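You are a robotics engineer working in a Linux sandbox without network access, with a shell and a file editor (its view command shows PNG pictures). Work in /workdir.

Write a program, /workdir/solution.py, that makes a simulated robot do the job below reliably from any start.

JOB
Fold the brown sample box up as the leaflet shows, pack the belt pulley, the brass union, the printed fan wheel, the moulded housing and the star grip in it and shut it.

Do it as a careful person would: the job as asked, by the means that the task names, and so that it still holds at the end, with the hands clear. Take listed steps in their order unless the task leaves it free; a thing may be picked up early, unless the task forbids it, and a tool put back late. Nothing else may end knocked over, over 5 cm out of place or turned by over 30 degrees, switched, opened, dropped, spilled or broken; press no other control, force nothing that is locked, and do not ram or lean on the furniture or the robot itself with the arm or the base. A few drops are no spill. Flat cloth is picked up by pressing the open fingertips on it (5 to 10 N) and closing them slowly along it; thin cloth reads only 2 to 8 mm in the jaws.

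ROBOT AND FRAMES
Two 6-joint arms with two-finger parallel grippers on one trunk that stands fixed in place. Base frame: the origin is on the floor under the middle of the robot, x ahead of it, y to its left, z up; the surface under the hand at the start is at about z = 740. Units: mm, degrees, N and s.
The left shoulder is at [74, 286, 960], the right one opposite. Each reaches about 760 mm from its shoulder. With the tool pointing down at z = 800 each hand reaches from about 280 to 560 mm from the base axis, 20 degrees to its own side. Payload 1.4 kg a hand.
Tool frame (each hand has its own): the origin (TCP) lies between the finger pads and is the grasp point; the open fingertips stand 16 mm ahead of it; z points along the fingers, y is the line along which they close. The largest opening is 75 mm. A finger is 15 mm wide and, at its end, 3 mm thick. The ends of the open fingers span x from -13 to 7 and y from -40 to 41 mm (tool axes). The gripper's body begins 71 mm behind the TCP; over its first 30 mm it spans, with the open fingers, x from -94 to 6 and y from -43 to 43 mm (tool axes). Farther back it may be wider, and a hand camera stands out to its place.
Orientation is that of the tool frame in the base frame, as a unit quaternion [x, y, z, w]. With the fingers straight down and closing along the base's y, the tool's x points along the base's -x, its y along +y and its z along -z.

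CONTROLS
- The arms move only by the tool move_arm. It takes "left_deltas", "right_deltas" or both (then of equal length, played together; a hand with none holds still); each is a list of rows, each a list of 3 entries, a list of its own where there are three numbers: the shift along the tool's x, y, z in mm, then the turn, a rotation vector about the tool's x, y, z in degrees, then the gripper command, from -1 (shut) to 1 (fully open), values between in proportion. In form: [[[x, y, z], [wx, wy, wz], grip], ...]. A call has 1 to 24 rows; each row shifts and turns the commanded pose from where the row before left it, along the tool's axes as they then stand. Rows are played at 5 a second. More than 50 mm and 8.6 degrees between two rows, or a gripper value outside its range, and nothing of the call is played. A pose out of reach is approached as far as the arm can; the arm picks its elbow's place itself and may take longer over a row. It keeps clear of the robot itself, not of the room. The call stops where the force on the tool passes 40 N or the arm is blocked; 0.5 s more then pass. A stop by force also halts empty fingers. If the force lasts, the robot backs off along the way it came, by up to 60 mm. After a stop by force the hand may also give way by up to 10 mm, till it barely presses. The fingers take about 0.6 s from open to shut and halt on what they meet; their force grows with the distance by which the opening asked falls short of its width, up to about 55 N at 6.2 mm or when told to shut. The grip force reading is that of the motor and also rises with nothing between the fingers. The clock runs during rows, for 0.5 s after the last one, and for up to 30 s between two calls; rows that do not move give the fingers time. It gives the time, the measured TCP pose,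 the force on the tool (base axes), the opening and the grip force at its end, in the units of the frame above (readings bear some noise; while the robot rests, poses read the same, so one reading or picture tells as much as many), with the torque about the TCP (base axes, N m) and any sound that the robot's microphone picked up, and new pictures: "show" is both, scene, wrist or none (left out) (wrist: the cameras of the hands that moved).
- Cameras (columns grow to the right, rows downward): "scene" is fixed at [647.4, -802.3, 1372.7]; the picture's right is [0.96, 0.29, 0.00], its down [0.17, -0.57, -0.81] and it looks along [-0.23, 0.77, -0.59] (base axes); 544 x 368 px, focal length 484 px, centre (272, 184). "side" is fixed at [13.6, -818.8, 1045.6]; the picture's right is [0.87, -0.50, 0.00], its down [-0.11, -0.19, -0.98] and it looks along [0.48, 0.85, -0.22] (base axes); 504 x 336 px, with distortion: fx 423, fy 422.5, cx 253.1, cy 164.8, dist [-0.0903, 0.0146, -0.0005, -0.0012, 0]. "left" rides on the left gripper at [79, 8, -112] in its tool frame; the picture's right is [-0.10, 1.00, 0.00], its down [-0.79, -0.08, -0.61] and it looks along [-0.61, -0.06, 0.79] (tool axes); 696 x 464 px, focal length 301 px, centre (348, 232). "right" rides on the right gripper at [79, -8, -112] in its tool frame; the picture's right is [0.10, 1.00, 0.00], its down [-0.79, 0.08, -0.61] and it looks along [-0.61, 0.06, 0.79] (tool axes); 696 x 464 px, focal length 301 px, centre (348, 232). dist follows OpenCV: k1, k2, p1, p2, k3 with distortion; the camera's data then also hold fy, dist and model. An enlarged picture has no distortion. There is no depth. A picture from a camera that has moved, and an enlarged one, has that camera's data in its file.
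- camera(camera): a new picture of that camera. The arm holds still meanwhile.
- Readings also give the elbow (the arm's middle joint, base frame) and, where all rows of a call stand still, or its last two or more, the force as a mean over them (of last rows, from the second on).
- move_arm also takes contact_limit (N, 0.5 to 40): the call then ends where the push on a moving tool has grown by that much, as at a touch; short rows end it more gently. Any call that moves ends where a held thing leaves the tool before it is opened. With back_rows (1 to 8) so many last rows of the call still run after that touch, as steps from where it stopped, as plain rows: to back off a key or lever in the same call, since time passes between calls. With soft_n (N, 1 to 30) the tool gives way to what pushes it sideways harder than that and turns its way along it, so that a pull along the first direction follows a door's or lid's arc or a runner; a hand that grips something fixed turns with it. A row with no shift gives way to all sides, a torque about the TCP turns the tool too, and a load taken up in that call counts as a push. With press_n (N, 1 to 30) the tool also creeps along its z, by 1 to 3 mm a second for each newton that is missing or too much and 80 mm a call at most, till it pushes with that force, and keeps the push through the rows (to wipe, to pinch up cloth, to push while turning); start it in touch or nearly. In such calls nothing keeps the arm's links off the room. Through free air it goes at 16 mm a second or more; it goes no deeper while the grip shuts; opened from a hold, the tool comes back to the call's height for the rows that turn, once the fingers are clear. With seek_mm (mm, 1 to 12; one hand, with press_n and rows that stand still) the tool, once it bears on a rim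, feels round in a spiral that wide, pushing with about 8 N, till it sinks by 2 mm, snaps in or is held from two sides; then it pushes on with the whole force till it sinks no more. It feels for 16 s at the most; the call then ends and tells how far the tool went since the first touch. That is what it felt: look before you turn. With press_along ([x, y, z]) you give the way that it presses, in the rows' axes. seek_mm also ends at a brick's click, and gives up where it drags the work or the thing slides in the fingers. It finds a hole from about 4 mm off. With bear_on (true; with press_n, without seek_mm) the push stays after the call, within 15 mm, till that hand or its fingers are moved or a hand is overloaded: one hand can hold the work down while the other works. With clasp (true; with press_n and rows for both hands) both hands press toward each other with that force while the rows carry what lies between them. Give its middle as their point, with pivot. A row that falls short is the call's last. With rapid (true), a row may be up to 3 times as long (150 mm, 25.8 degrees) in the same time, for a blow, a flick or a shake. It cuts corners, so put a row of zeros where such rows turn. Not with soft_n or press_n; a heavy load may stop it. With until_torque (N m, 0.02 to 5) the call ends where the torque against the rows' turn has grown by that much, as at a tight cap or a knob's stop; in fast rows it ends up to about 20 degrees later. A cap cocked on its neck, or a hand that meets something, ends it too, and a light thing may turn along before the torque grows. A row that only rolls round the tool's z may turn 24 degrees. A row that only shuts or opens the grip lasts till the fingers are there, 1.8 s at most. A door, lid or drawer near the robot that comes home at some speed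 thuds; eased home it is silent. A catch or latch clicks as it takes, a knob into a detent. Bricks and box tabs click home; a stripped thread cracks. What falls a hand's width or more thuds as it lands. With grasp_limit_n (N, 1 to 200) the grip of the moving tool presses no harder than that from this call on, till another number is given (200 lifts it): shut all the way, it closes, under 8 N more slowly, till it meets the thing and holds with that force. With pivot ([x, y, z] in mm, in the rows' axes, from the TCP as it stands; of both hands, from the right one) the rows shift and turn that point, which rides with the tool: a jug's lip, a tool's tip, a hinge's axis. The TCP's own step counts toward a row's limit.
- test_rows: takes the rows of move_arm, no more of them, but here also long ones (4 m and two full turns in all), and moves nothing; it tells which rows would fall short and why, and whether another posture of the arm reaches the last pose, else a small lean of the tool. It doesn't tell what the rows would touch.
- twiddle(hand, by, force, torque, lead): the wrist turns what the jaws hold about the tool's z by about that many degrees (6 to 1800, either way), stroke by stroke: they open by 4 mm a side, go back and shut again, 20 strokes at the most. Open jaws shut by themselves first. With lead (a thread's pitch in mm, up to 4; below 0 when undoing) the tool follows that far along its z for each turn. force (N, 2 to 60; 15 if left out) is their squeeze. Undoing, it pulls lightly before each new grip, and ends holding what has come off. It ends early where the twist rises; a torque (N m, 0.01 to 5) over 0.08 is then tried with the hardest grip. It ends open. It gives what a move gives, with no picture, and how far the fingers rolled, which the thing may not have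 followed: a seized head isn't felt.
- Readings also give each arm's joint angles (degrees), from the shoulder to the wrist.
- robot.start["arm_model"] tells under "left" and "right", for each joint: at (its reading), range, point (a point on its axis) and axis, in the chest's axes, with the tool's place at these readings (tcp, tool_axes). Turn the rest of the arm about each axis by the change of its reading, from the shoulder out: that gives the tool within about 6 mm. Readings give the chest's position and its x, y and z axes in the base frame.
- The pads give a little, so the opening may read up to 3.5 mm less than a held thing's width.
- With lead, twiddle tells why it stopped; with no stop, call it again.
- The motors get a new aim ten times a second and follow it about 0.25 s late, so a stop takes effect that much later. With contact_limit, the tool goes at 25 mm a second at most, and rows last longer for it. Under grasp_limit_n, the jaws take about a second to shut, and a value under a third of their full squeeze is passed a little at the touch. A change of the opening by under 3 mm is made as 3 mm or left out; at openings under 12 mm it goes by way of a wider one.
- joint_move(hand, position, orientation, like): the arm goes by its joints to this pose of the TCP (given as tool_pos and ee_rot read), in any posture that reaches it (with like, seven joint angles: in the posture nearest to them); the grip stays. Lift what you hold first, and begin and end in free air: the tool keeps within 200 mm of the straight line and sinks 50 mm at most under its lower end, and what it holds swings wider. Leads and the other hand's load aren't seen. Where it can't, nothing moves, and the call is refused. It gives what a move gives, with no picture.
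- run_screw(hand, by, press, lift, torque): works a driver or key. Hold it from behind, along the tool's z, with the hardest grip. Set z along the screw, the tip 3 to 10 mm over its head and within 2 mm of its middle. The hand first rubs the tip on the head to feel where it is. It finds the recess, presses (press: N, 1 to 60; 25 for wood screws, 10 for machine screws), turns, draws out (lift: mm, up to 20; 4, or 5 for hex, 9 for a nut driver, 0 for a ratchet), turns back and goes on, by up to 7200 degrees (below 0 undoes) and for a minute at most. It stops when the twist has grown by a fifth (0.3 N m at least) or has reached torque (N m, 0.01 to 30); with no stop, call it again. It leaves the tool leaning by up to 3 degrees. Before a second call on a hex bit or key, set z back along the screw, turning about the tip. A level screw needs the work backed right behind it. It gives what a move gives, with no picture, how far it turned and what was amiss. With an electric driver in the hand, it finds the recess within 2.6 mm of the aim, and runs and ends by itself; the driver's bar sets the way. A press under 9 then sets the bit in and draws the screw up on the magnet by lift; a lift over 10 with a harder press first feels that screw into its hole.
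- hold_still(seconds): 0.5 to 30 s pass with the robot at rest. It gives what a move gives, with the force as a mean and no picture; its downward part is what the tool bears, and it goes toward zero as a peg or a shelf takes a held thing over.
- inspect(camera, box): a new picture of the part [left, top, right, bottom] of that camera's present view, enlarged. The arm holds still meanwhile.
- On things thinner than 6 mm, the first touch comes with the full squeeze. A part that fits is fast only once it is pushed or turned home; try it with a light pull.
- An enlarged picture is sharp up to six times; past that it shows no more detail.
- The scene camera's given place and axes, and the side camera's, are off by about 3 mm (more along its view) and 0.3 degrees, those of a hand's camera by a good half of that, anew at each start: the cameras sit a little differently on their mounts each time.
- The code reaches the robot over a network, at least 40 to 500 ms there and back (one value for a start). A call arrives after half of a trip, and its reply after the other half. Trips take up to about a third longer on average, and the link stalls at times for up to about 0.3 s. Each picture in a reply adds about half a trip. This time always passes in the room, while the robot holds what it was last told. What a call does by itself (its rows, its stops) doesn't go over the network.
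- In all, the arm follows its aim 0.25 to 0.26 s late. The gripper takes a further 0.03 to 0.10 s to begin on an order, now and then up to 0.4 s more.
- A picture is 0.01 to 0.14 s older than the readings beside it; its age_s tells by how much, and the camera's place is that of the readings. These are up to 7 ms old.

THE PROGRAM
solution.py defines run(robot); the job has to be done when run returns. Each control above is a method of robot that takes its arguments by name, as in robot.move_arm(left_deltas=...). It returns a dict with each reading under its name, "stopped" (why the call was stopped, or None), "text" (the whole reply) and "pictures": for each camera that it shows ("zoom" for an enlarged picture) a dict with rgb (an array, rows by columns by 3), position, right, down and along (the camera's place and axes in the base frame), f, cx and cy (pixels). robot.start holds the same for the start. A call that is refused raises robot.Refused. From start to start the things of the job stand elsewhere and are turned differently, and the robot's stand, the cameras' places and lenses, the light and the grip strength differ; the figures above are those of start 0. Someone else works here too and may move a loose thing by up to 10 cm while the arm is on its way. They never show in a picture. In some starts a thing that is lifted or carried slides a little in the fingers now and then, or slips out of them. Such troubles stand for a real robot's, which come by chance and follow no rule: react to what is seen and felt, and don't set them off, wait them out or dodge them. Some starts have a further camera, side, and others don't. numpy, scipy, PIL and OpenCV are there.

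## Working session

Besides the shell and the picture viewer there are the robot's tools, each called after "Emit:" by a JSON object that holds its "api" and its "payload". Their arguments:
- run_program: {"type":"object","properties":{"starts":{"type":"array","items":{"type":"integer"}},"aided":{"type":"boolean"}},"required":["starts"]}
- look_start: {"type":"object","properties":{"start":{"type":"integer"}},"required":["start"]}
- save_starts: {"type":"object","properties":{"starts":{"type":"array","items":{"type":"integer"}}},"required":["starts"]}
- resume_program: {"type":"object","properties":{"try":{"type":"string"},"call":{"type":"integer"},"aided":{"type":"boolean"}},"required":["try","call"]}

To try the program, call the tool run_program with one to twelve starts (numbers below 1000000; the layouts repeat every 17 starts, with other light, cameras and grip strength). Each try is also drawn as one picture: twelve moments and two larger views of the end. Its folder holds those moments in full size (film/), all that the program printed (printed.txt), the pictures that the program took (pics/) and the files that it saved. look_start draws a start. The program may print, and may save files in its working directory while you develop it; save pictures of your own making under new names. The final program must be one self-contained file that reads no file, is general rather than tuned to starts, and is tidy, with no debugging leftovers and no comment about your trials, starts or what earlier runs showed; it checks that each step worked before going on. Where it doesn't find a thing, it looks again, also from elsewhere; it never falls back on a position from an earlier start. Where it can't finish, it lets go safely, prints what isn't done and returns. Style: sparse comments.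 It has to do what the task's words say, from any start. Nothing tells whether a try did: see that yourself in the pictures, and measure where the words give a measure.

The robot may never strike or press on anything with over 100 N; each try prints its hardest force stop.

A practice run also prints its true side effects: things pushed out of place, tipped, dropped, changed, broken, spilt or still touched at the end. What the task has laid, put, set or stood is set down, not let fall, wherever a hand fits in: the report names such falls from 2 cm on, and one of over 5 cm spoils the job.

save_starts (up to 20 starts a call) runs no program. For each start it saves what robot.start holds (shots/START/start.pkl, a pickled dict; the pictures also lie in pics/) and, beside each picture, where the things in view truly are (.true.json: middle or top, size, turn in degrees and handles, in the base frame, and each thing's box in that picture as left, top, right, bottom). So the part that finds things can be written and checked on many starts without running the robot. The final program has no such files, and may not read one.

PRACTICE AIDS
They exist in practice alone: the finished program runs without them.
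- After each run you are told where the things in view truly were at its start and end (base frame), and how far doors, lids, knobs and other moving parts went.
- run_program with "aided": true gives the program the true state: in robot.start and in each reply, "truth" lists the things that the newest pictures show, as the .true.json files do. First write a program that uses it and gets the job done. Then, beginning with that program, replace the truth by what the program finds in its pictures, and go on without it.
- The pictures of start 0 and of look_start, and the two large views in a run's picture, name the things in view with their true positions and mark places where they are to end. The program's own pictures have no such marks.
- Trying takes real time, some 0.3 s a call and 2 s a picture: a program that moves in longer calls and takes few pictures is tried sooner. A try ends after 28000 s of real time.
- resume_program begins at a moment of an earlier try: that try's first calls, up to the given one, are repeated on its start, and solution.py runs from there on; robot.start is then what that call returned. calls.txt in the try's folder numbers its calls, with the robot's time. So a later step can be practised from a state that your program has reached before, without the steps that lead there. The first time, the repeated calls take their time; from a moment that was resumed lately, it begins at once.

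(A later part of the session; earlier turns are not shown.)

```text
truly, at the start (base frame, mm): brown sample box middle [388.0, -45.0, 741.0], turned -73.0 degrees; belt pulley middle [374.0, 206.0, 748.0], turned -89.0 degrees; brown sample box inside top [389.0, -45.0, 743.0], turned -73.0 degrees; brass union middle [501.0, 222.0, 749.0], turned 7.0 degrees; printed fan wheel middle [400.0, -249.0, 749.0], turned -54.0 degrees; moulded housing middle [460.0, -258.0, 748.0], turned 77.0 degrees; star grip middle [440.0, -394.0, 749.0], turned -116.0 degrees; brown sample box left front ear middle [265.0, 37.0, 741.0], turned to -0.0 degrees (shut 90.0, open 0.0); brown sample box left side middle [355.0, 64.0, 741.0], turned to 0.0 degrees (shut 90.0, open 0.0); brown sample box front wall middle [300.0, -72.0, 741.0], turned to -0.0 degrees (shut 90.0, open 0.0); brown sample box wall top middle [275.0, -79.0, 741.0], turned to -0.0 degrees (shut 90.0, open 0.0); brown sample box inner wall middle [251.0, -86.0, 741.0], turned to -0.0 degrees (shut 90.0, open 0.0); brown sample box left back ear middle [442.0, 90.0, 741.0], turned to 0.0 degrees (shut 90.0, open 0.0); brown sample box back wall middle [476.0, -19.0, 741.0], turned to -0.0 degrees (shut 90.0, open 0.0); brown sample box right front ear middle [330.0, -182.0, 741.0], turned to -0.0 degrees (shut 90.0, open 0.0); brown sample box right side middle [420.0, -155.0, 741.0], turned to 0.0 degrees (shut 90.0, open 0.0)
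truly, at the end (base frame, mm): brown sample box middle [346.0, -1.0, 741.0], turned -88.0 degrees; belt pulley middle [317.0, 44.0, 751.0], turned 160.0 degrees; brown sample box inside top [348.0, -1.0, 743.0], turned -88.0 degrees; brass union middle [370.0, 28.0, 752.0], turned -147.0 degrees; printed fan wheel middle [374.0, -25.0, 752.0], turned 77.0 degrees; moulded housing middle [322.0, -1.0, 751.0], turned -88.0 degrees; star grip middle [324.0, -51.0, 752.0], turned 75.0 degrees; brown sample box left lid wing middle [347.0, 82.0, 770.0], turned to 103.0 degrees (shut 90.0, open 0.0); brown sample box right lid wing middle [354.0, -86.0, 769.0], turned to 98.0 degrees (shut 90.0, open 0.0); brown sample box left side middle [343.0, 90.0, 764.0], turned to 90.4 degrees (shut 90.0, open 0.0); brown sample box right side middle [350.0, -93.0, 764.0], turned to 90.4 degrees (shut 90.0, open 0.0); brown sample box right back ear middle [415.0, -65.0, 764.0], turned to 89.4 degrees (shut 90.0, open 0.0); brown sample box left back ear middle [410.0, 67.0, 764.0], turned to 89.4 degrees (shut 90.0, open 0.0); brown sample box lid middle [353.0, -1.0, 786.0], turned to 93.1 degrees (shut 90.0, open 0.0); brown sample box left front ear middle [278.0, 59.0, 764.0], turned to 89.6 degrees (shut 90.0, open 0.0); brown sample box right front ear middle [283.0, -67.0, 764.0], turned to 89.6 degrees (shut 90.0, open 0.0)
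truly, parts that move: brown sample box left front ear turns from 90 (shut) to 0 (open) degrees: -0 at the start, -2.2 to 118.1 on the way, 89.6 at the end; brown sample box left side turns from 90 (shut) to 0 (open) degrees: 0 at the start, -0.1 to 135.5 on the way, 90.4 at the end; brown sample box front wall turns from 90 (shut) to 0 (open) degrees: -0 at the start, -0.1 to 90.7 on the way, 89.4 at the end; brown sample box wall top turns from 90 (shut) to 0 (open) degrees: -0 at the start, -0.1 to 96 on the way, 85.3 at the end; brown sample box inner wall turns from 90 (shut) to 0 (open) degrees: -0 at the start, -0 to 108.5 on the way, 93.7 at the end; brown sample box left back ear turns from 90 (shut) to 0 (open) degrees: 0 at the start, -2.2 to 172 on the way, 89.4 at the end; brown sample box back wall turns from 90 (shut) to 0 (open) degrees: -0 at the start, -0.7 to 39 on the way, 27.8 at the end; brown sample box right front ear turns from 90 (shut) to 0 (open) degrees: -0 at the start, -2.7 to 113.3 on the way, 89.6 at the end

start 1725: the program ran to its end; ended at 1011 s after 321 calls; force stops 0; side effects: return box lid is still touched; return box right dust is still touched; return box left dust is still touched; return box left side is still touched; return box does not stay where it was left; sample star does not stay where it was left; picture: runs/078_start1725/film.png
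truly, at the start (base frame, mm): brown sample box middle [392.0, -5.0, 741.0], turned -97.0 degrees; belt pulley middle [305.0, 290.0, 748.0], turned -91.0 degrees; brown sample box inside top [394.0, -5.0, 743.0], turned -97.0 degrees; brass union middle [390.0, 301.0, 749.0], turned -5.0 degrees; printed fan wheel middle [242.0, -178.0, 749.0], turned -111.0 degrees; moulded housing middle [409.0, -207.0, 748.0], turned 101.0 degrees; star grip middle [349.0, -298.0, 749.0], turned -94.0 degrees; brown sample box right front ear middle [284.0, -107.0, 741.0], turned to -0.0 degrees (shut 90.0, open 0.0); brown sample box left front ear middle [313.0, 120.0, 741.0], turned to -0.0 degrees (shut 90.0, open 0.0); brown sample box inner wall middle [250.0, 13.0, 741.0], turned to 0.0 degrees (shut 90.0, open 0.0); brown sample box wall top middle [276.0, 9.0, 741.0], turned to -0.0 degrees (shut 90.0, open 0.0); brown sample box right side middle [378.0, -119.0, 741.0], turned to 0.0 degrees (shut 90.0, open 0.0); brown sample box front wall middle [301.0, 6.0, 741.0], turned to -0.0 degrees (shut 90.0, open 0.0); brown sample box left side middle [407.0, 108.0, 741.0], turned to 0.0 degrees (shut 90.0, open 0.0); brown sample box right back ear middle [468.0, -130.0, 741.0], turned to 0.0 degrees (shut 90.0, open 0.0); brown sample box back wall middle [483.0, -17.0, 741.0], turned to -0.0 degrees (shut 90.0, open 0.0)
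truly, at the end (base frame, mm): brown sample box middle [358.0, 21.0, 759.0], turned -80.0 degrees; belt pulley middle [324.0, 70.0, 758.0], turned 160.0 degrees; brown sample box inside top [360.0, 22.0, 760.0], turned -80.0 degrees; brass union middle [373.0, 91.0, 757.0], turned -78.0 degrees; printed fan wheel middle [340.0, -29.0, 778.0], turned -51.0 degrees; moulded housing middle [332.0, 20.0, 768.0], turned -80.0 degrees; star grip middle [387.0, 11.0, 772.0], turned 82.0 degrees; brown sample box right lid wing middle [401.0, -40.0, 857.0], turned to 97.0 degrees (shut 90.0, open 0.0); brown sample box left side middle [342.0, 113.0, 764.0], turned to 91.7 degrees (shut 90.0, open 0.0); brown sample box left front ear middle [282.0, 73.0, 768.0], turned to 89.6 degrees (shut 90.0, open 0.0); brown sample box right side middle [374.0, -63.0, 799.0], turned to 89.1 degrees (shut 90.0, open 0.0); brown sample box left lid wing middle [372.0, 122.0, 825.0], turned to 104.0 degrees (shut 90.0, open 0.0); brown sample box right back ear middle [421.0, -33.0, 795.0], turned to 122.0 degrees (shut 90.0, open 0.0); brown sample box left back ear middle [406.0, 100.0, 767.0], turned to 101.4 degrees (shut 90.0, open 0.0); brown sample box lid middle [401.0, 47.0, 849.0], turned to 61.2 degrees (shut 90.0, open 0.0); brown sample box wall top middle [292.0, 18.0, 803.0], turned to 85.0 degrees (shut 90.0, open 0.0)
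truly, parts that move: brown sample box right front ear turns from 90 (shut) to 0 (open) degrees: -0 at the start, -2.4 to 113 on the way, 89.6 at the end; brown sample box left front ear turns from 90 (shut) to 0 (open) degrees: -0 at the start, -1.6 to 117.3 on the way, 89.6 at the end; brown sample box inner wall turns from 90 (shut) to 0 (open) degrees: 0 at the start, 0 to 110.1 on the way, 94.1 at the end; brown sample box wall top turns from 90 (shut) to 0 (open) degrees: -0 at the start, -0 to 97.8 on the way, 85 at the end; brown sample box right side turns from 90 (shut) to 0 (open) degrees: 0 at the start, -0.1 to 135.6 on the way, 89.1 at the end; brown sample box front wall turns from 90 (shut) to 0 (open) degrees: -0 at the start, -0.1 to 90.7 on the way, 89.4 at the end; brown sample box left side turns from 90 (shut) to 0 (open) degrees: 0 at the start, -0.1 to 135.1 on the way, 91.7 at the end; brown sample box right back ear turns from 90 (shut) to 0 (open) degrees: 0 at the start, -2.4 to 171.2 on the way, 122 at the end

start 1758: the program ran to its end; ended at 818 s after 248 calls; force stops 0; side effects: none; picture: runs/078_start1758/film.png
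truly, at the start (base frame, mm): brown sample box middle [347.0, -33.0, 741.0], turned -110.0 degrees; belt pulley middle [299.0, 173.0, 748.0], turned -94.0 degrees; brown sample box inside top [348.0, -34.0, 743.0], turned -110.0 degrees; brass union middle [406.0, 222.0, 749.0], turned 9.0 degrees; printed fan wheel middle [250.0, -296.0, 749.0], turned -75.0 degrees; moulded housing middle [396.0, -290.0, 748.0], turned 62.0 degrees; star grip middle [314.0, -336.0, 749.0], turned -97.0 degrees; brown sample box front wall middle [260.0, -2.0, 741.0], turned to -0.0 degrees (shut 90.0, open 0.0); brown sample box wall top middle [236.0, 6.0, 741.0], turned to -0.0 degrees (shut 90.0, open 0.0); brown sample box inner wall middle [212.0, 15.0, 741.0], turned to 0.0 degrees (shut 90.0, open 0.0); brown sample box left front ear middle [296.0, 106.0, 741.0], turned to -0.0 degrees (shut 90.0, open 0.0); brown sample box right side middle [308.0, -141.0, 741.0], turned to 0.0 degrees (shut 90.0, open 0.0); brown sample box right back ear middle [394.0, -172.0, 741.0], turned to 0.0 degrees (shut 90.0, open 0.0); brown sample box left side middle [385.0, 74.0, 741.0], turned to 0.0 degrees (shut 90.0, open 0.0); brown sample box right front ear middle [219.0, -109.0, 741.0], turned to -0.0 degrees (shut 90.0, open 0.0); brown sample box right lid wing middle [482.0, -193.0, 741.0], turned to 0.0 degrees (shut 90.0, open 0.0)
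truly, at the end (base frame, mm): brown sample box middle [332.0, 6.0, 741.0], turned -89.0 degrees; belt pulley middle [306.0, 54.0, 751.0], turned 156.0 degrees; brown sample box inside top [334.0, 6.0, 743.0], turned -89.0 degrees; brass union middle [357.0, 31.0, 752.0], turned -149.0 degrees; printed fan wheel middle [308.0, -37.0, 752.0], turned 77.0 degrees; moulded housing middle [308.0, 4.0, 751.0], turned 91.0 degrees; star grip middle [362.0, -18.0, 752.0], turned 108.0 degrees; brown sample box right lid wing middle [338.0, -78.0, 770.0], turned to 100.4 degrees (shut 90.0, open 0.0); brown sample box left lid wing middle [335.0, 89.0, 770.0], turned to 102.9 degrees (shut 90.0, open 0.0); brown sample box right side middle [334.0, -86.0, 764.0], turned to 90.4 degrees (shut 90.0, open 0.0); brown sample box left side middle [331.0, 97.0, 764.0], turned to 90.2 degrees (shut 90.0, open 0.0); brown sample box right back ear middle [400.0, -59.0, 764.0], turned to 89.4 degrees (shut 90.0, open 0.0); brown sample box left back ear middle [397.0, 73.0, 764.0], turned to 89.4 degrees (shut 90.0, open 0.0); brown sample box lid middle [339.0, 6.0, 786.0], turned to 93.0 degrees (shut 90.0, open 0.0); brown sample box left front ear middle [265.0, 67.0, 764.0], turned to 89.6 degrees (shut 90.0, open 0.0); brown sample box back wall middle [403.0, 7.0, 764.0], turned to 87.3 degrees (shut 90.0, open 0.0)
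truly, parts that move: brown sample box front wall turns from 90 (shut) to 0 (open) degrees: -0 at the start, -0.1 to 90.7 on the way, 89.4 at the end; brown sample box wall top turns from 90 (shut) to 0 (open) degrees: -0 at the start, -0 to 97.8 on the way, 86.4 at the end; brown sample box inner wall turns from 90 (shut) to 0 (open) degrees: 0 at the start, 0 to 108.7 on the way, 92.9 at the end; brown sample box left front ear turns from 90 (shut) to 0 (open) degrees: -0 at the start, -2.3 to 116.2 on the way, 89.6 at the end; brown sample box right side turns from 90 (shut) to 0 (open) degrees: 0 at the start, -0.1 to 135.8 on the way, 90.4 at the end; brown sample box right back ear turns from 90 (shut) to 0 (open) degrees: 0 at the start, -2.7 to 170.2 on the way, 89.4 at the end; brown sample box left side turns from 90 (shut) to 0 (open) degrees: 0 at the start, -0.1 to 135.5 on the way, 90.2 at the end; brown sample box right front ear turns from 90 (shut) to 0 (open) degrees: -0 at the start, -2.7 to 113.4 on the way, 89.6 at the end

start 1739: the program ran to its end; ended at 1031 s after 344 calls; force stops 2, the hardest at 40 N; side effects: none; picture: runs/078_start1739/film.png
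truly, at the start (base frame, mm): brown sample box middle [279.0, 120.0, 741.0], turned -80.0 degrees; belt pulley middle [248.0, 306.0, 748.0], turned -101.0 degrees; brown sample box inside top [280.0, 120.0, 743.0], turned -80.0 degrees; brass union middle [384.0, 323.0, 749.0], turned 8.0 degrees; printed fan wheel middle [255.0, -187.0, 749.0], turned -70.0 degrees; moulded housing middle [353.0, -193.0, 748.0], turned 71.0 degrees; star grip middle [307.0, -301.0, 749.0], turned -94.0 degrees; brown sample box left back ear middle [349.0, 248.0, 741.0], turned to 0.0 degrees (shut 90.0, open 0.0); brown sample box left lid wing middle [439.0, 253.0, 741.0], turned to 0.0 degrees (shut 90.0, open 0.0); brown sample box back wall middle [369.0, 136.0, 741.0], turned to -0.0 degrees (shut 90.0, open 0.0); brown sample box left side middle [259.0, 232.0, 741.0], turned to 0.0 degrees (shut 90.0, open 0.0); brown sample box lid middle [454.0, 150.0, 741.0], turned to -0.0 degrees (shut 90.0, open 0.0); brown sample box right side middle [298.0, 7.0, 741.0], turned to 0.0 degrees (shut 90.0, open 0.0); brown sample box lid flap middle [535.0, 165.0, 741.0], turned to 0.0 degrees (shut 90.0, open 0.0); brown sample box right back ear middle [388.0, 23.0, 741.0], turned to 0.0 degrees (shut 90.0, open 0.0); brown sample box right front ear middle [205.0, -9.0, 741.0], turned to -0.0 degrees (shut 90.0, open 0.0)
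truly, at the end (base frame, mm): brown sample box middle [470.0, -194.0, 741.0], turned -148.0 degrees; belt pulley middle [474.0, -175.0, 751.0], turned 6.0 degrees; brown sample box inside top [471.0, -195.0, 743.0], turned -148.0 degrees; brass union middle [482.0, -138.0, 752.0], turned -148.0 degrees; printed fan wheel middle [401.0, -215.0, 759.0], turned 176.0 degrees; moulded housing middle [438.0, -160.0, 751.0], turned 32.0 degrees; star grip middle [401.0, -187.0, 752.0], turned 6.0 degrees; brown sample box front wall middle [434.0, -135.0, 764.0], turned to 89.4 degrees (shut 90.0, open 0.0); brown sample box inner wall middle [437.0, -141.0, 764.0], turned to 85.7 degrees (shut 90.0, open 0.0); brown sample box wall top middle [435.0, -138.0, 786.0], turned to 93.4 degrees (shut 90.0, open 0.0); brown sample box right lid wing middle [452.0, -327.0, 833.0], turned to 94.6 degrees (shut 90.0, open 0.0); brown sample box right side middle [392.0, -242.0, 764.0], turned to 90.1 degrees (shut 90.0, open 0.0); brown sample box left side middle [548.0, -145.0, 764.0], turned to 89.9 degrees (shut 90.0, open 0.0); brown sample box right back ear middle [449.0, -285.0, 764.0], turned to 87.9 degrees (shut 90.0, open 0.0); brown sample box right front ear middle [382.0, -171.0, 764.0], turned to 89.6 degrees (shut 90.0, open 0.0); brown sample box lid middle [533.0, -295.0, 827.0], turned to 49.5 degrees (shut 90.0, open 0.0)
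truly, parts that move: brown sample box left back ear turns from 90 (shut) to 0 (open) degrees: 0 at the start, -2.9 to 171.7 on the way, 88.7 at the end; brown sample box left lid wing turns from 90 (shut) to 0 (open) degrees: 0 at the start, 0 to 172 on the way, 103.3 at the end; brown sample box back wall turns from 90 (shut) to 0 (open) degrees: -0 at the start, -0.8 to 41.5 on the way, 41.5 at the end; brown sample box left side turns from 90 (shut) to 0 (open) degrees: 0 at the start, -0.1 to 135.9 on the way, 89.9 at the end; brown sample box lid turns from 90 (shut) to 0 (open) degrees: -0 at the start, -1.8 to 90.4 on the way, 49.5 at the end; brown sample box right side turns from 90 (shut) to 0 (open) degrees: 0 at the start, -0.1 to 134.8 on the way, 90.1 at the end; brown sample box lid flap turns from 90 (shut) to 0 (open) degrees: 0 at the start, -0.3 to 127.2 on the way, 43.6 at the end; brown sample box right back ear turns from 90 (shut) to 0 (open) degrees: 0 at the start, -1.1 to 171.3 on the way, 87.9 at the end
```

```bash
cd /workdir; dev/sum 078 110 8; for s in 1721; do sed -n '/^# shut/,$p' runs/078_start$s/log.txt | grep -v "CLASH.*box" | cut -c1-150 | head -24; done
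```

```text
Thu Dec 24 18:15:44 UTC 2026
== 078_start1717 # shut 237 725 | 254 seen 86 92 | dB 2 -3 -1 0 | (33.0) 94.5
== 078_start1720 # shut 292 821 | 310 seen 89 90 | dB 3 -1 -1 0 | (28.2) 93.1
FAILED 205 the box is not as expected ['overlook', 'arrive', 'check']
213 recovered 351 -18 0 88 85 94 27 1 69 91 85 88 63 90 86 92 44 | dB 4 -1 -0 0 |
== 078_start1721 # shut 220 670 | FAILED 256 the card is not between the fingers ['recover', 'straighten
  refold front 595 91 89.4
FAILED 228 the lid does not come down ['shut', 'swing_lid', 'check']
236 recovered 255 -19 -18 89 85 94 43 8 63 91 87 89 101 89 86 89 97 | dB -4 2 0 0 |
SHORT 237 right hand out of reach, approached as far as the arm can: row 10 (row 10: the arm would meet the ro
SHORT 238 right hand out of reach, approached as far as the arm can: row 1 (row 1: the arm would meet the robo
SHORT 239 right hand out of reach, approached as far as the arm can: row 1 (row 1: the arm would meet the robo
SHORT 240 right hand out of reach, approached as far as the arm can: row 1 (row 1: the arm would meet the robo
FAILED 240 the card is not between the fingers ['recover', 'straighten', 'slide', 'take_hold', 'holds_card', '
== 078_start1722 # shut 265 798 | 283 seen 88 91 | dB 16 3 0 0 | (27.8) 93.0
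STOP 27 stopped in row 4 (right hand): the held thing left the tool; the commanded pose is now the measured on
27 slipped | -36 -346 28 | F -6 -1 2 w 17 | dB 19 -1 0 0 |
STOP 247 stopped in row 9 (left hand): the held thing left the tool; the commanded pose is now the measured on
247 slipped | -72 263 26 | F 1 -1 -0 w 5 | dB 17 3 -1 0 |
== 078_start1724 # shut 229 667 | 246 seen 88 91 | dB -6 9 1 0 | (28.1) 93.1
== 078_start1725 # shut 272 849 | FAILED 321 the lid does not come down ['shut', 'swing_lid', 'check']
  refold left wing 2719 42 44.7
FAILED 181 the card has sprung back ['check']
189 recovered 334 1 1 88 85 94 37 1 67 90 86 90 44 89 85 92 79 | dB 13 1 0 0 |
STOP 222 stopped in row 11 (right hand): the held thing left the tool; the commanded pose is now the measured 
FAILED 290 the box is not as expected ['overlook', 'arrive', 'check']
  refold back 1329 0 52.0
  refold lid 10711 24 53.9
  refold tuck 537 96 32.3
== 078_start1730 # shut 215 660 | 232 seen 88 91 | dB 4 -3 -0 0 | (28.5) 93.0
== 078_start1733 # shut 231 697 | 248 seen 89 90 | dB 5 -4 -1 0 | (27.8) 93.1
STOP 114 stopped in row 6 (left hand): the held thing left the tool; the commanded pose is now the measured on
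  refold front 476 91 89.3
== 078_start1734 # shut 234 707 | 251 seen 88 91 | dB -0 -3 -0 0 | (32.6) 92.9
  refold front 617 91 89.3
  refold top 536 85 87.1
== 078_start1739 # shut 304 908 | FAILED 344 the arm was stopped ['recover', 'straighten', 'slide', 'tak
FAILED 212 the box is not as expected ['overlook', 'arrive', 'check']
  refold lid 615 -7 (-0.8)
220 recovered 336 -13 -6 85 85 94 30 2 60 91 85 85 34 89 86 90 43 | dB 19 3 1 0 |
STOP 249 stopped in row 8 (left hand): the held thing left the tool; the commanded pose is now the measured on
249 slipped | -14 282 28 | F -1 1 -0 w 14 | dB 18 4 -0 0 |
LIMIT 322 left 41 77 14 91 78 -37 -75
FAILED 323 the card has sprung back ['check']
331 recovered 395 -157 -58 93 85 94 37 56 29 93 87 83 107 88 87 56 94 | dB 10 18 1 0 |
== 078_start1741 # shut 221 683 | 238 seen 84 95 | dB -3 10 1 0 | (31.9) 93.1
== 078_start1758 # shut 231 755 | 248 seen 88 91 | dB -8 8 1 0 | (34.5) 93.0
# shut 220 670
222 nudged | 155 77 83 | F 1 -1 0 w 0 | dB -3 4 1 0 | 112.8 111.1 28.7 -0.9 64.9
224 looked | 94 106 97 | F -1 0 -0 w 74 | dB -3 4 1 0 | 103.6 99.9 28.2
226 astride | -22 108 0 | F 1 -1 -6 w 0 | dB -3 2 1 0 | 29.4 -0.9 64.9 (103.6) 99.8
227 upright | -22 108 1 | F -0 -0 -5 w 0 | dB -46 17 -16 0 | (29.4) 5.5 64.8 (103.6) 99.7
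228 l64 16 -15 13 | -22 107 1 | F -1 -1 -4 w 0 | dB -45 15 3 0 | 90.3 24.3 72.9 103.3 99.6
FAILED 228 the lid does not come down ['shut', 'swing_lid', 'check']
  look 235 left [75 13] [ 7. 34. -0.]
236 recovered 255 -19 -18 89 85 94 43 8 63 91 87 89 101 89 86 89 97 | dB -4 2 0 0 |
CLASH 236 beam right -28
SHORT 237 right hand out of reach, approached as far as the arm can: row 10 (row 10: the arm would meet the robot's body; short by 3.0 mm and 1.0 degr
SHORT 238 right hand out of reach, approached as far as the arm can: row 1 (row 1: the arm would meet the robot's body; short by 19.0 mm and 6.0 degre
CLASH 238 beam right -28
SHORT 239 right hand out of reach, approached as far as the arm can: row 1 (row 1: the arm would meet the robot's body; short by 41.0 mm and 9.0 degre
SHORT 240 right hand out of reach, approached as far as the arm can: row 1 (row 1: the arm would meet the robot's body; short by 48.0 mm and 5.0 degre
FAILED 240 the card is not between the fingers ['recover', 'straighten', 'slide', 'take_hold', 'holds_card', 'check']
SHORT 241 right hand out of reach, approached as far as the arm can: row 1 (row 1: the arm would meet the robot's body; short by 33.0 mm and 4.0 degre
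SHORT 247 right hand out of reach, approached as far as the arm can: row 3 (row 3: the arm would meet the robot's body; short by 17.0 mm and 5.0 degre
  look 249 left [135   1] [-0.9 10.8  0.1]
  look 249 right [134   0] [  1.9 -11.7  -0.1]
  refold right side 1559 72 (90.9)
  refold right wing 993 78 99.5
  look 250 left [130   2] [-3.7 10.9  0.1]
  look 250 right [178   3] [  1.5 -11.2  -0.1]
```

```bash
cd /workdir && for s in 1725 1739; do echo == $s; sed -n '/^# shut/,$p' runs/078_start$s/log.txt | grep -v "CLASH.*box" | cut -c1-150 | head -24; done
```

```text
== 1725
# shut 272 849
274 nudged | 159 72 86 | F 1 -0 -1 w 0 | dB 12 1 0 0 | 103.7 100.9 27.8 -1.3 64.8
276 looked | 94 103 102 | F 1 0 -1 w 74 | dB 12 1 -0 0 | 103.6 100.8 27.8
278 astride | -30 89 47 | F 3 0 -14 w 0 | dB 12 1 -0 0 | (27.8) -1.3 64.8 (103.6) 100.7
279 upright | -30 89 47 | F 1 -2 -13 w 0 | dB 11 1 -0 0 | (27.8) 22.0 64.8 103.5 100.6
280 l64 -2 -2 2 | -30 89 47 | F -1 0 -12 w 0 | dB 11 1 -1 0 | (27.8) 63.1 64.6 103.4 (100.6)
282 push 0.4 -58 49 67 16 50 83 | -21 53 76 | F 3 3 -2 w 75 | dB 11 1 -1 0 | (27.8) 64.5 87.0 103.4 (100.6)
283 push 1.3 -55 50 66 18 50 82 | -19 53 76 | F 2 -0 -2 w 75 | dB 11 1 -1 0 | (27.8) 65.4 89.2 103.4 (100.6)
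284 down -57 52 60 16 53 78 | -21 57 71 | F 5 7 -15 w 75 | dB 11 1 -0 0 | (27.8) 69.2 89.4 103.3 (100.6)
285 forth -70 53 57 4 54 70 | -33 57 65 | F -1 1 -6 w 75 | dB 12 1 -0 0 | (27.8) 73.0 83.2 103.3 (100.6)
286 off -87 52 62 -12 52 59 | -49 55 62 | F -1 2 0 w 75 | dB 11 1 -0 0 | (27.8) 83.5 48.3 103.3 (100.6)
287 up | -49 58 88 | F -1 -0 1 w 75 | dB 11 1 -0 0 | (27.8) 69.7 51.1 103.3 (100.6)
288 pressed | -54 3 54 | F 1 1 -11 w 26 | dB 11 -2 1 0 | (27.8) 91.1 6.3 103.1 100.2
  look 290 left [ 34 132] [-0.  0. -0.]
  look 290 right [  1 143] [-0. -0.  0.]
FAILED 290 the box is not as expected ['overlook', 'arrive', 'check']
  look 297 left [158  29] [-236.5  -19.8   -0.1]
  look 297 right [160  36] [ 1.7  1.1 -0.1]
  refold back 1329 0 52.0
  refold lid 10711 24 53.9
  refold tuck 537 96 32.3
  refold right wing 761 77 100.2
  look 298 left [137  39] [-2.7 -0.5  0. ]
298 recovered 398 -70 -36 91 90 101 51 55 96 91 84 87 91 91 84 95 99 | dB 10 9 -0 0 |
== 1739
# shut 304 908
306 nudged | 158 77 81 | F 3 -2 -0 w 0 | dB 18 4 0 0 | 104.3 109.1 24.2 -1.4 64.7
  look 308 right [117  23] [-0.2  1.2  0. ]
308 looked | 96 103 102 | F 3 -1 -0 w 75 | dB 18 4 -0 0 | 103.5 98.5 28.0
310 astride | -31 88 47 | F 3 -1 -16 w 0 | dB 18 4 1 0 | (28.0) -1.4 64.7 (103.5) 98.4
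311 upright | -31 88 47 | F 1 -1 -14 w 0 | dB 17 4 -0 0 | (28.0) 24.2 64.7 103.4 98.3
312 l64 -2 -5 -5 | -31 88 47 | F 1 0 -14 w 0 | dB 17 4 -0 0 | (28.0) 67.6 64.6 103.4 (98.3)
314 push 0.4 -56 48 61 18 48 76 | -19 51 70 | F 1 2 -3 w 75 | dB 17 4 -0 0 | (28.0) 66.8 95.9 103.4 (98.3)
315 down -62 50 52 11 50 67 | -26 54 61 | F 3 5 -14 w 75 | dB 17 4 -0 0 | (28.0) 74.7 95.7 103.4 (98.3)
316 forth -62 52 53 11 51 67 | -26 55 62 | F -2 2 -8 w 75 | dB 17 4 -0 0 | (28.0) 73.8 95.5 103.4 (98.3)
317 off -65 54 65 10 51 68 | -27 56 68 | F -5 1 -5 w 75 | dB 16 5 -0 0 | (28.0) 72.9 94.9 103.4 (98.3)
318 up | -44 59 85 | F -1 -1 -0 w 75 | dB 9 7 2 0 | (28.0) 65.5 65.5 103.4 (98.3)
320 pressed | -54 4 54 | F 0 1 -13 w 26 | dB 12 -15 5 0 | (28.0) 90.4 8.4 103.3 (98.3)
  look 322 left [193  35] [-186.    39.7   -0.3]
LIMIT 322 left 41 77 14 91 78 -37 -75
  look 323 left [121  43] [ 0. -0. -0.]
  look 323 right [160   4] [-8.   5.1 -0.6]
323 seen 36 58 | dB 11 17 1 0 | (28.0) (62.1)
FAILED 323 the card has sprung back ['check']
  look 330 left [147   0] [-54.6 -45.3   0.1]
331 recovered 395 -157 -58 93 85 94 37 56 29 93 87 83 107 88 87 56 94 | dB 10 18 1 0 |
LIMIT 331 left 38 81 14 102 51 -116 -24
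LIMIT 332 left 38 85 14 98 51 -116 -19
STOP 333 stopped in row 4 (left hand): the force on the tool passed its limit at 40 N (the readings are from after the stop); the commanded pose is no
```

```bash
cd /workdir && wc -l src/*.py && grep -n "def " src/f_job.py
```

```text
  194 src/a_geom.py
   72 src/b_model.py
  336 src/c_see.py
  149 src/d_move.py
  913 src/f_job.py
 1664 total
5:def touching(R, F, r, s, length, half=200, apart=0, y=0):
15:def facing(z, x):
19:def inward(k, dip):
24:def tip_at(R, p, width=0, push=(0, 0, 0), pt=TIP, **more):
28:def spoke(k, angle):
32:def wing_grip(k, angle, width=0, r=18, lift=0, **more):
38:def wing_push(k, angle, force, dip=72, width=22, r=29, **more):
45:def legs(*steps):
55:    def __init__(self, robot):
63:    def go(self, plan, frame=None, **options):
73:    def track(self, *steps):
84:    def travel(self, plan, ceiling=75, frame=None, carrying=False, **options):
91:        def between(k, t, out):
112:    def look(self, k):
120:    def sees_box(self):
123:    def arrive(self, plan, **options):
132:    def holds_card(self, k):
135:    def here(self, k):
138:    def flap(self, name, angle):
141:    def survey(self, stations):
147:    def parts_seen(self, k, on_card=False):
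155:    def find_box(self, mm, deg, *hands):
161:    def calibrate(self):
169:    def withdraw(self):
185:    def refold(self, names, hands):
190:    def recover(self, step):
210:    def has_tray(self):
213:    def station(self, k, x, y):
217:    def scan(self, *hands, x=290, y=290):
221:    def clear(self):
236:    def obstacles(self, parts):
239:    def set_aside(self, k, way, others):
248:    def at_home(self, mm, deg):
252:    def straighten(self):
270:            def ways(t, up=0, press=0, drag=0, **more):
282:    def hold(self, k, u, v, push=(0, 0, -15), dip=52, R=None):
287:    def let_up(self, k, rise=45):
291:    def tip_by_edge(self, k):
298:        def edge(angle, out=0, up=0, press=0, down=0, **more):
323:    def sweep_side(self, k, top=150):
326:        def under(angle, gap=0, force=4, **more):
351:    def tip_by_wall(self, k, name, hold, top=34, u=20, rake=15):
356:        def grip(angle=0, width=0, out=0, force=0, **more):
377:    def raise_side(self, k):
385:    def turn_ear(self, k, end):
390:        def grip(angle, width=0, out=0, **more):
404:    def fold_ears(self, k):
414:    def roll_front(self):
421:        def rear(u, z, push=(0, 0), width=0, **more):
425:        def edge(a, force=1.8, gap=0, **more):
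429:        def over(b):
434:        def hook(a, force=0, clear=0, **more):
439:        def side(angle, width=0, out=0, push=(0, 0, 0), **more):
504:    def overlook(self, u=0):
510:    def clasp(self, k, width=0, out=0, push=(0, 0, 0), **more):
515:    def take_hold(self, k):
524:    def let_go(self):
529:    def slide(self, goal):
537:    def squeeze_ear(self, k):
541:        def jaws(u, inner, outer=99, z=24, drag=0, **more):
551:    def square_ears(self):
560:    def raise_back(self):
566:        def behind(back, lid=0, force=0, gap=0, tilt=0, **more):
584:    def fold_tuck(self):
589:        def grip(back, angle, width=0, r=20, lift=0, **more):
593:        def under(t):
610:    def at_wings(self, down, way, *args, **more):
615:    def flatten_wing(self, k, hold):
632:    def fold_wings(self):
636:        def grip(k, t, *args, **more):
659:    def nudge_wings(self):
661:        def push(angle, force=0, r=20, **more):
672:    def can_take(self, k, part):
676:    def misses(self, part):
679:    def grasp(self, k, part, others):
696:    def pick(self, k, part, parts, on_card):
713:    def fetch(self, k, part, parts, deliver, on_card=False):
738:    def set_down(self, k, way, frame=None):
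747:    def put(self, k, way, others):
761:    def in_tray(self, p):
764:    def tidy_tray(self):
778:    def pack(self):
793:    def swing_lid(self):
798:        def astride(back, lid, force=0, gap=0, **more):
807:        def shoehorn(u, z, roll, back, down):
813:        def hold(push=(0, 0, 0), up=0):
828:        def pads():
846:    def shut(self):
865:    def steps(self):
879:    def reached(self, step):
882:    def attempt(self, step, tries=4):
902:def run(robot):
```

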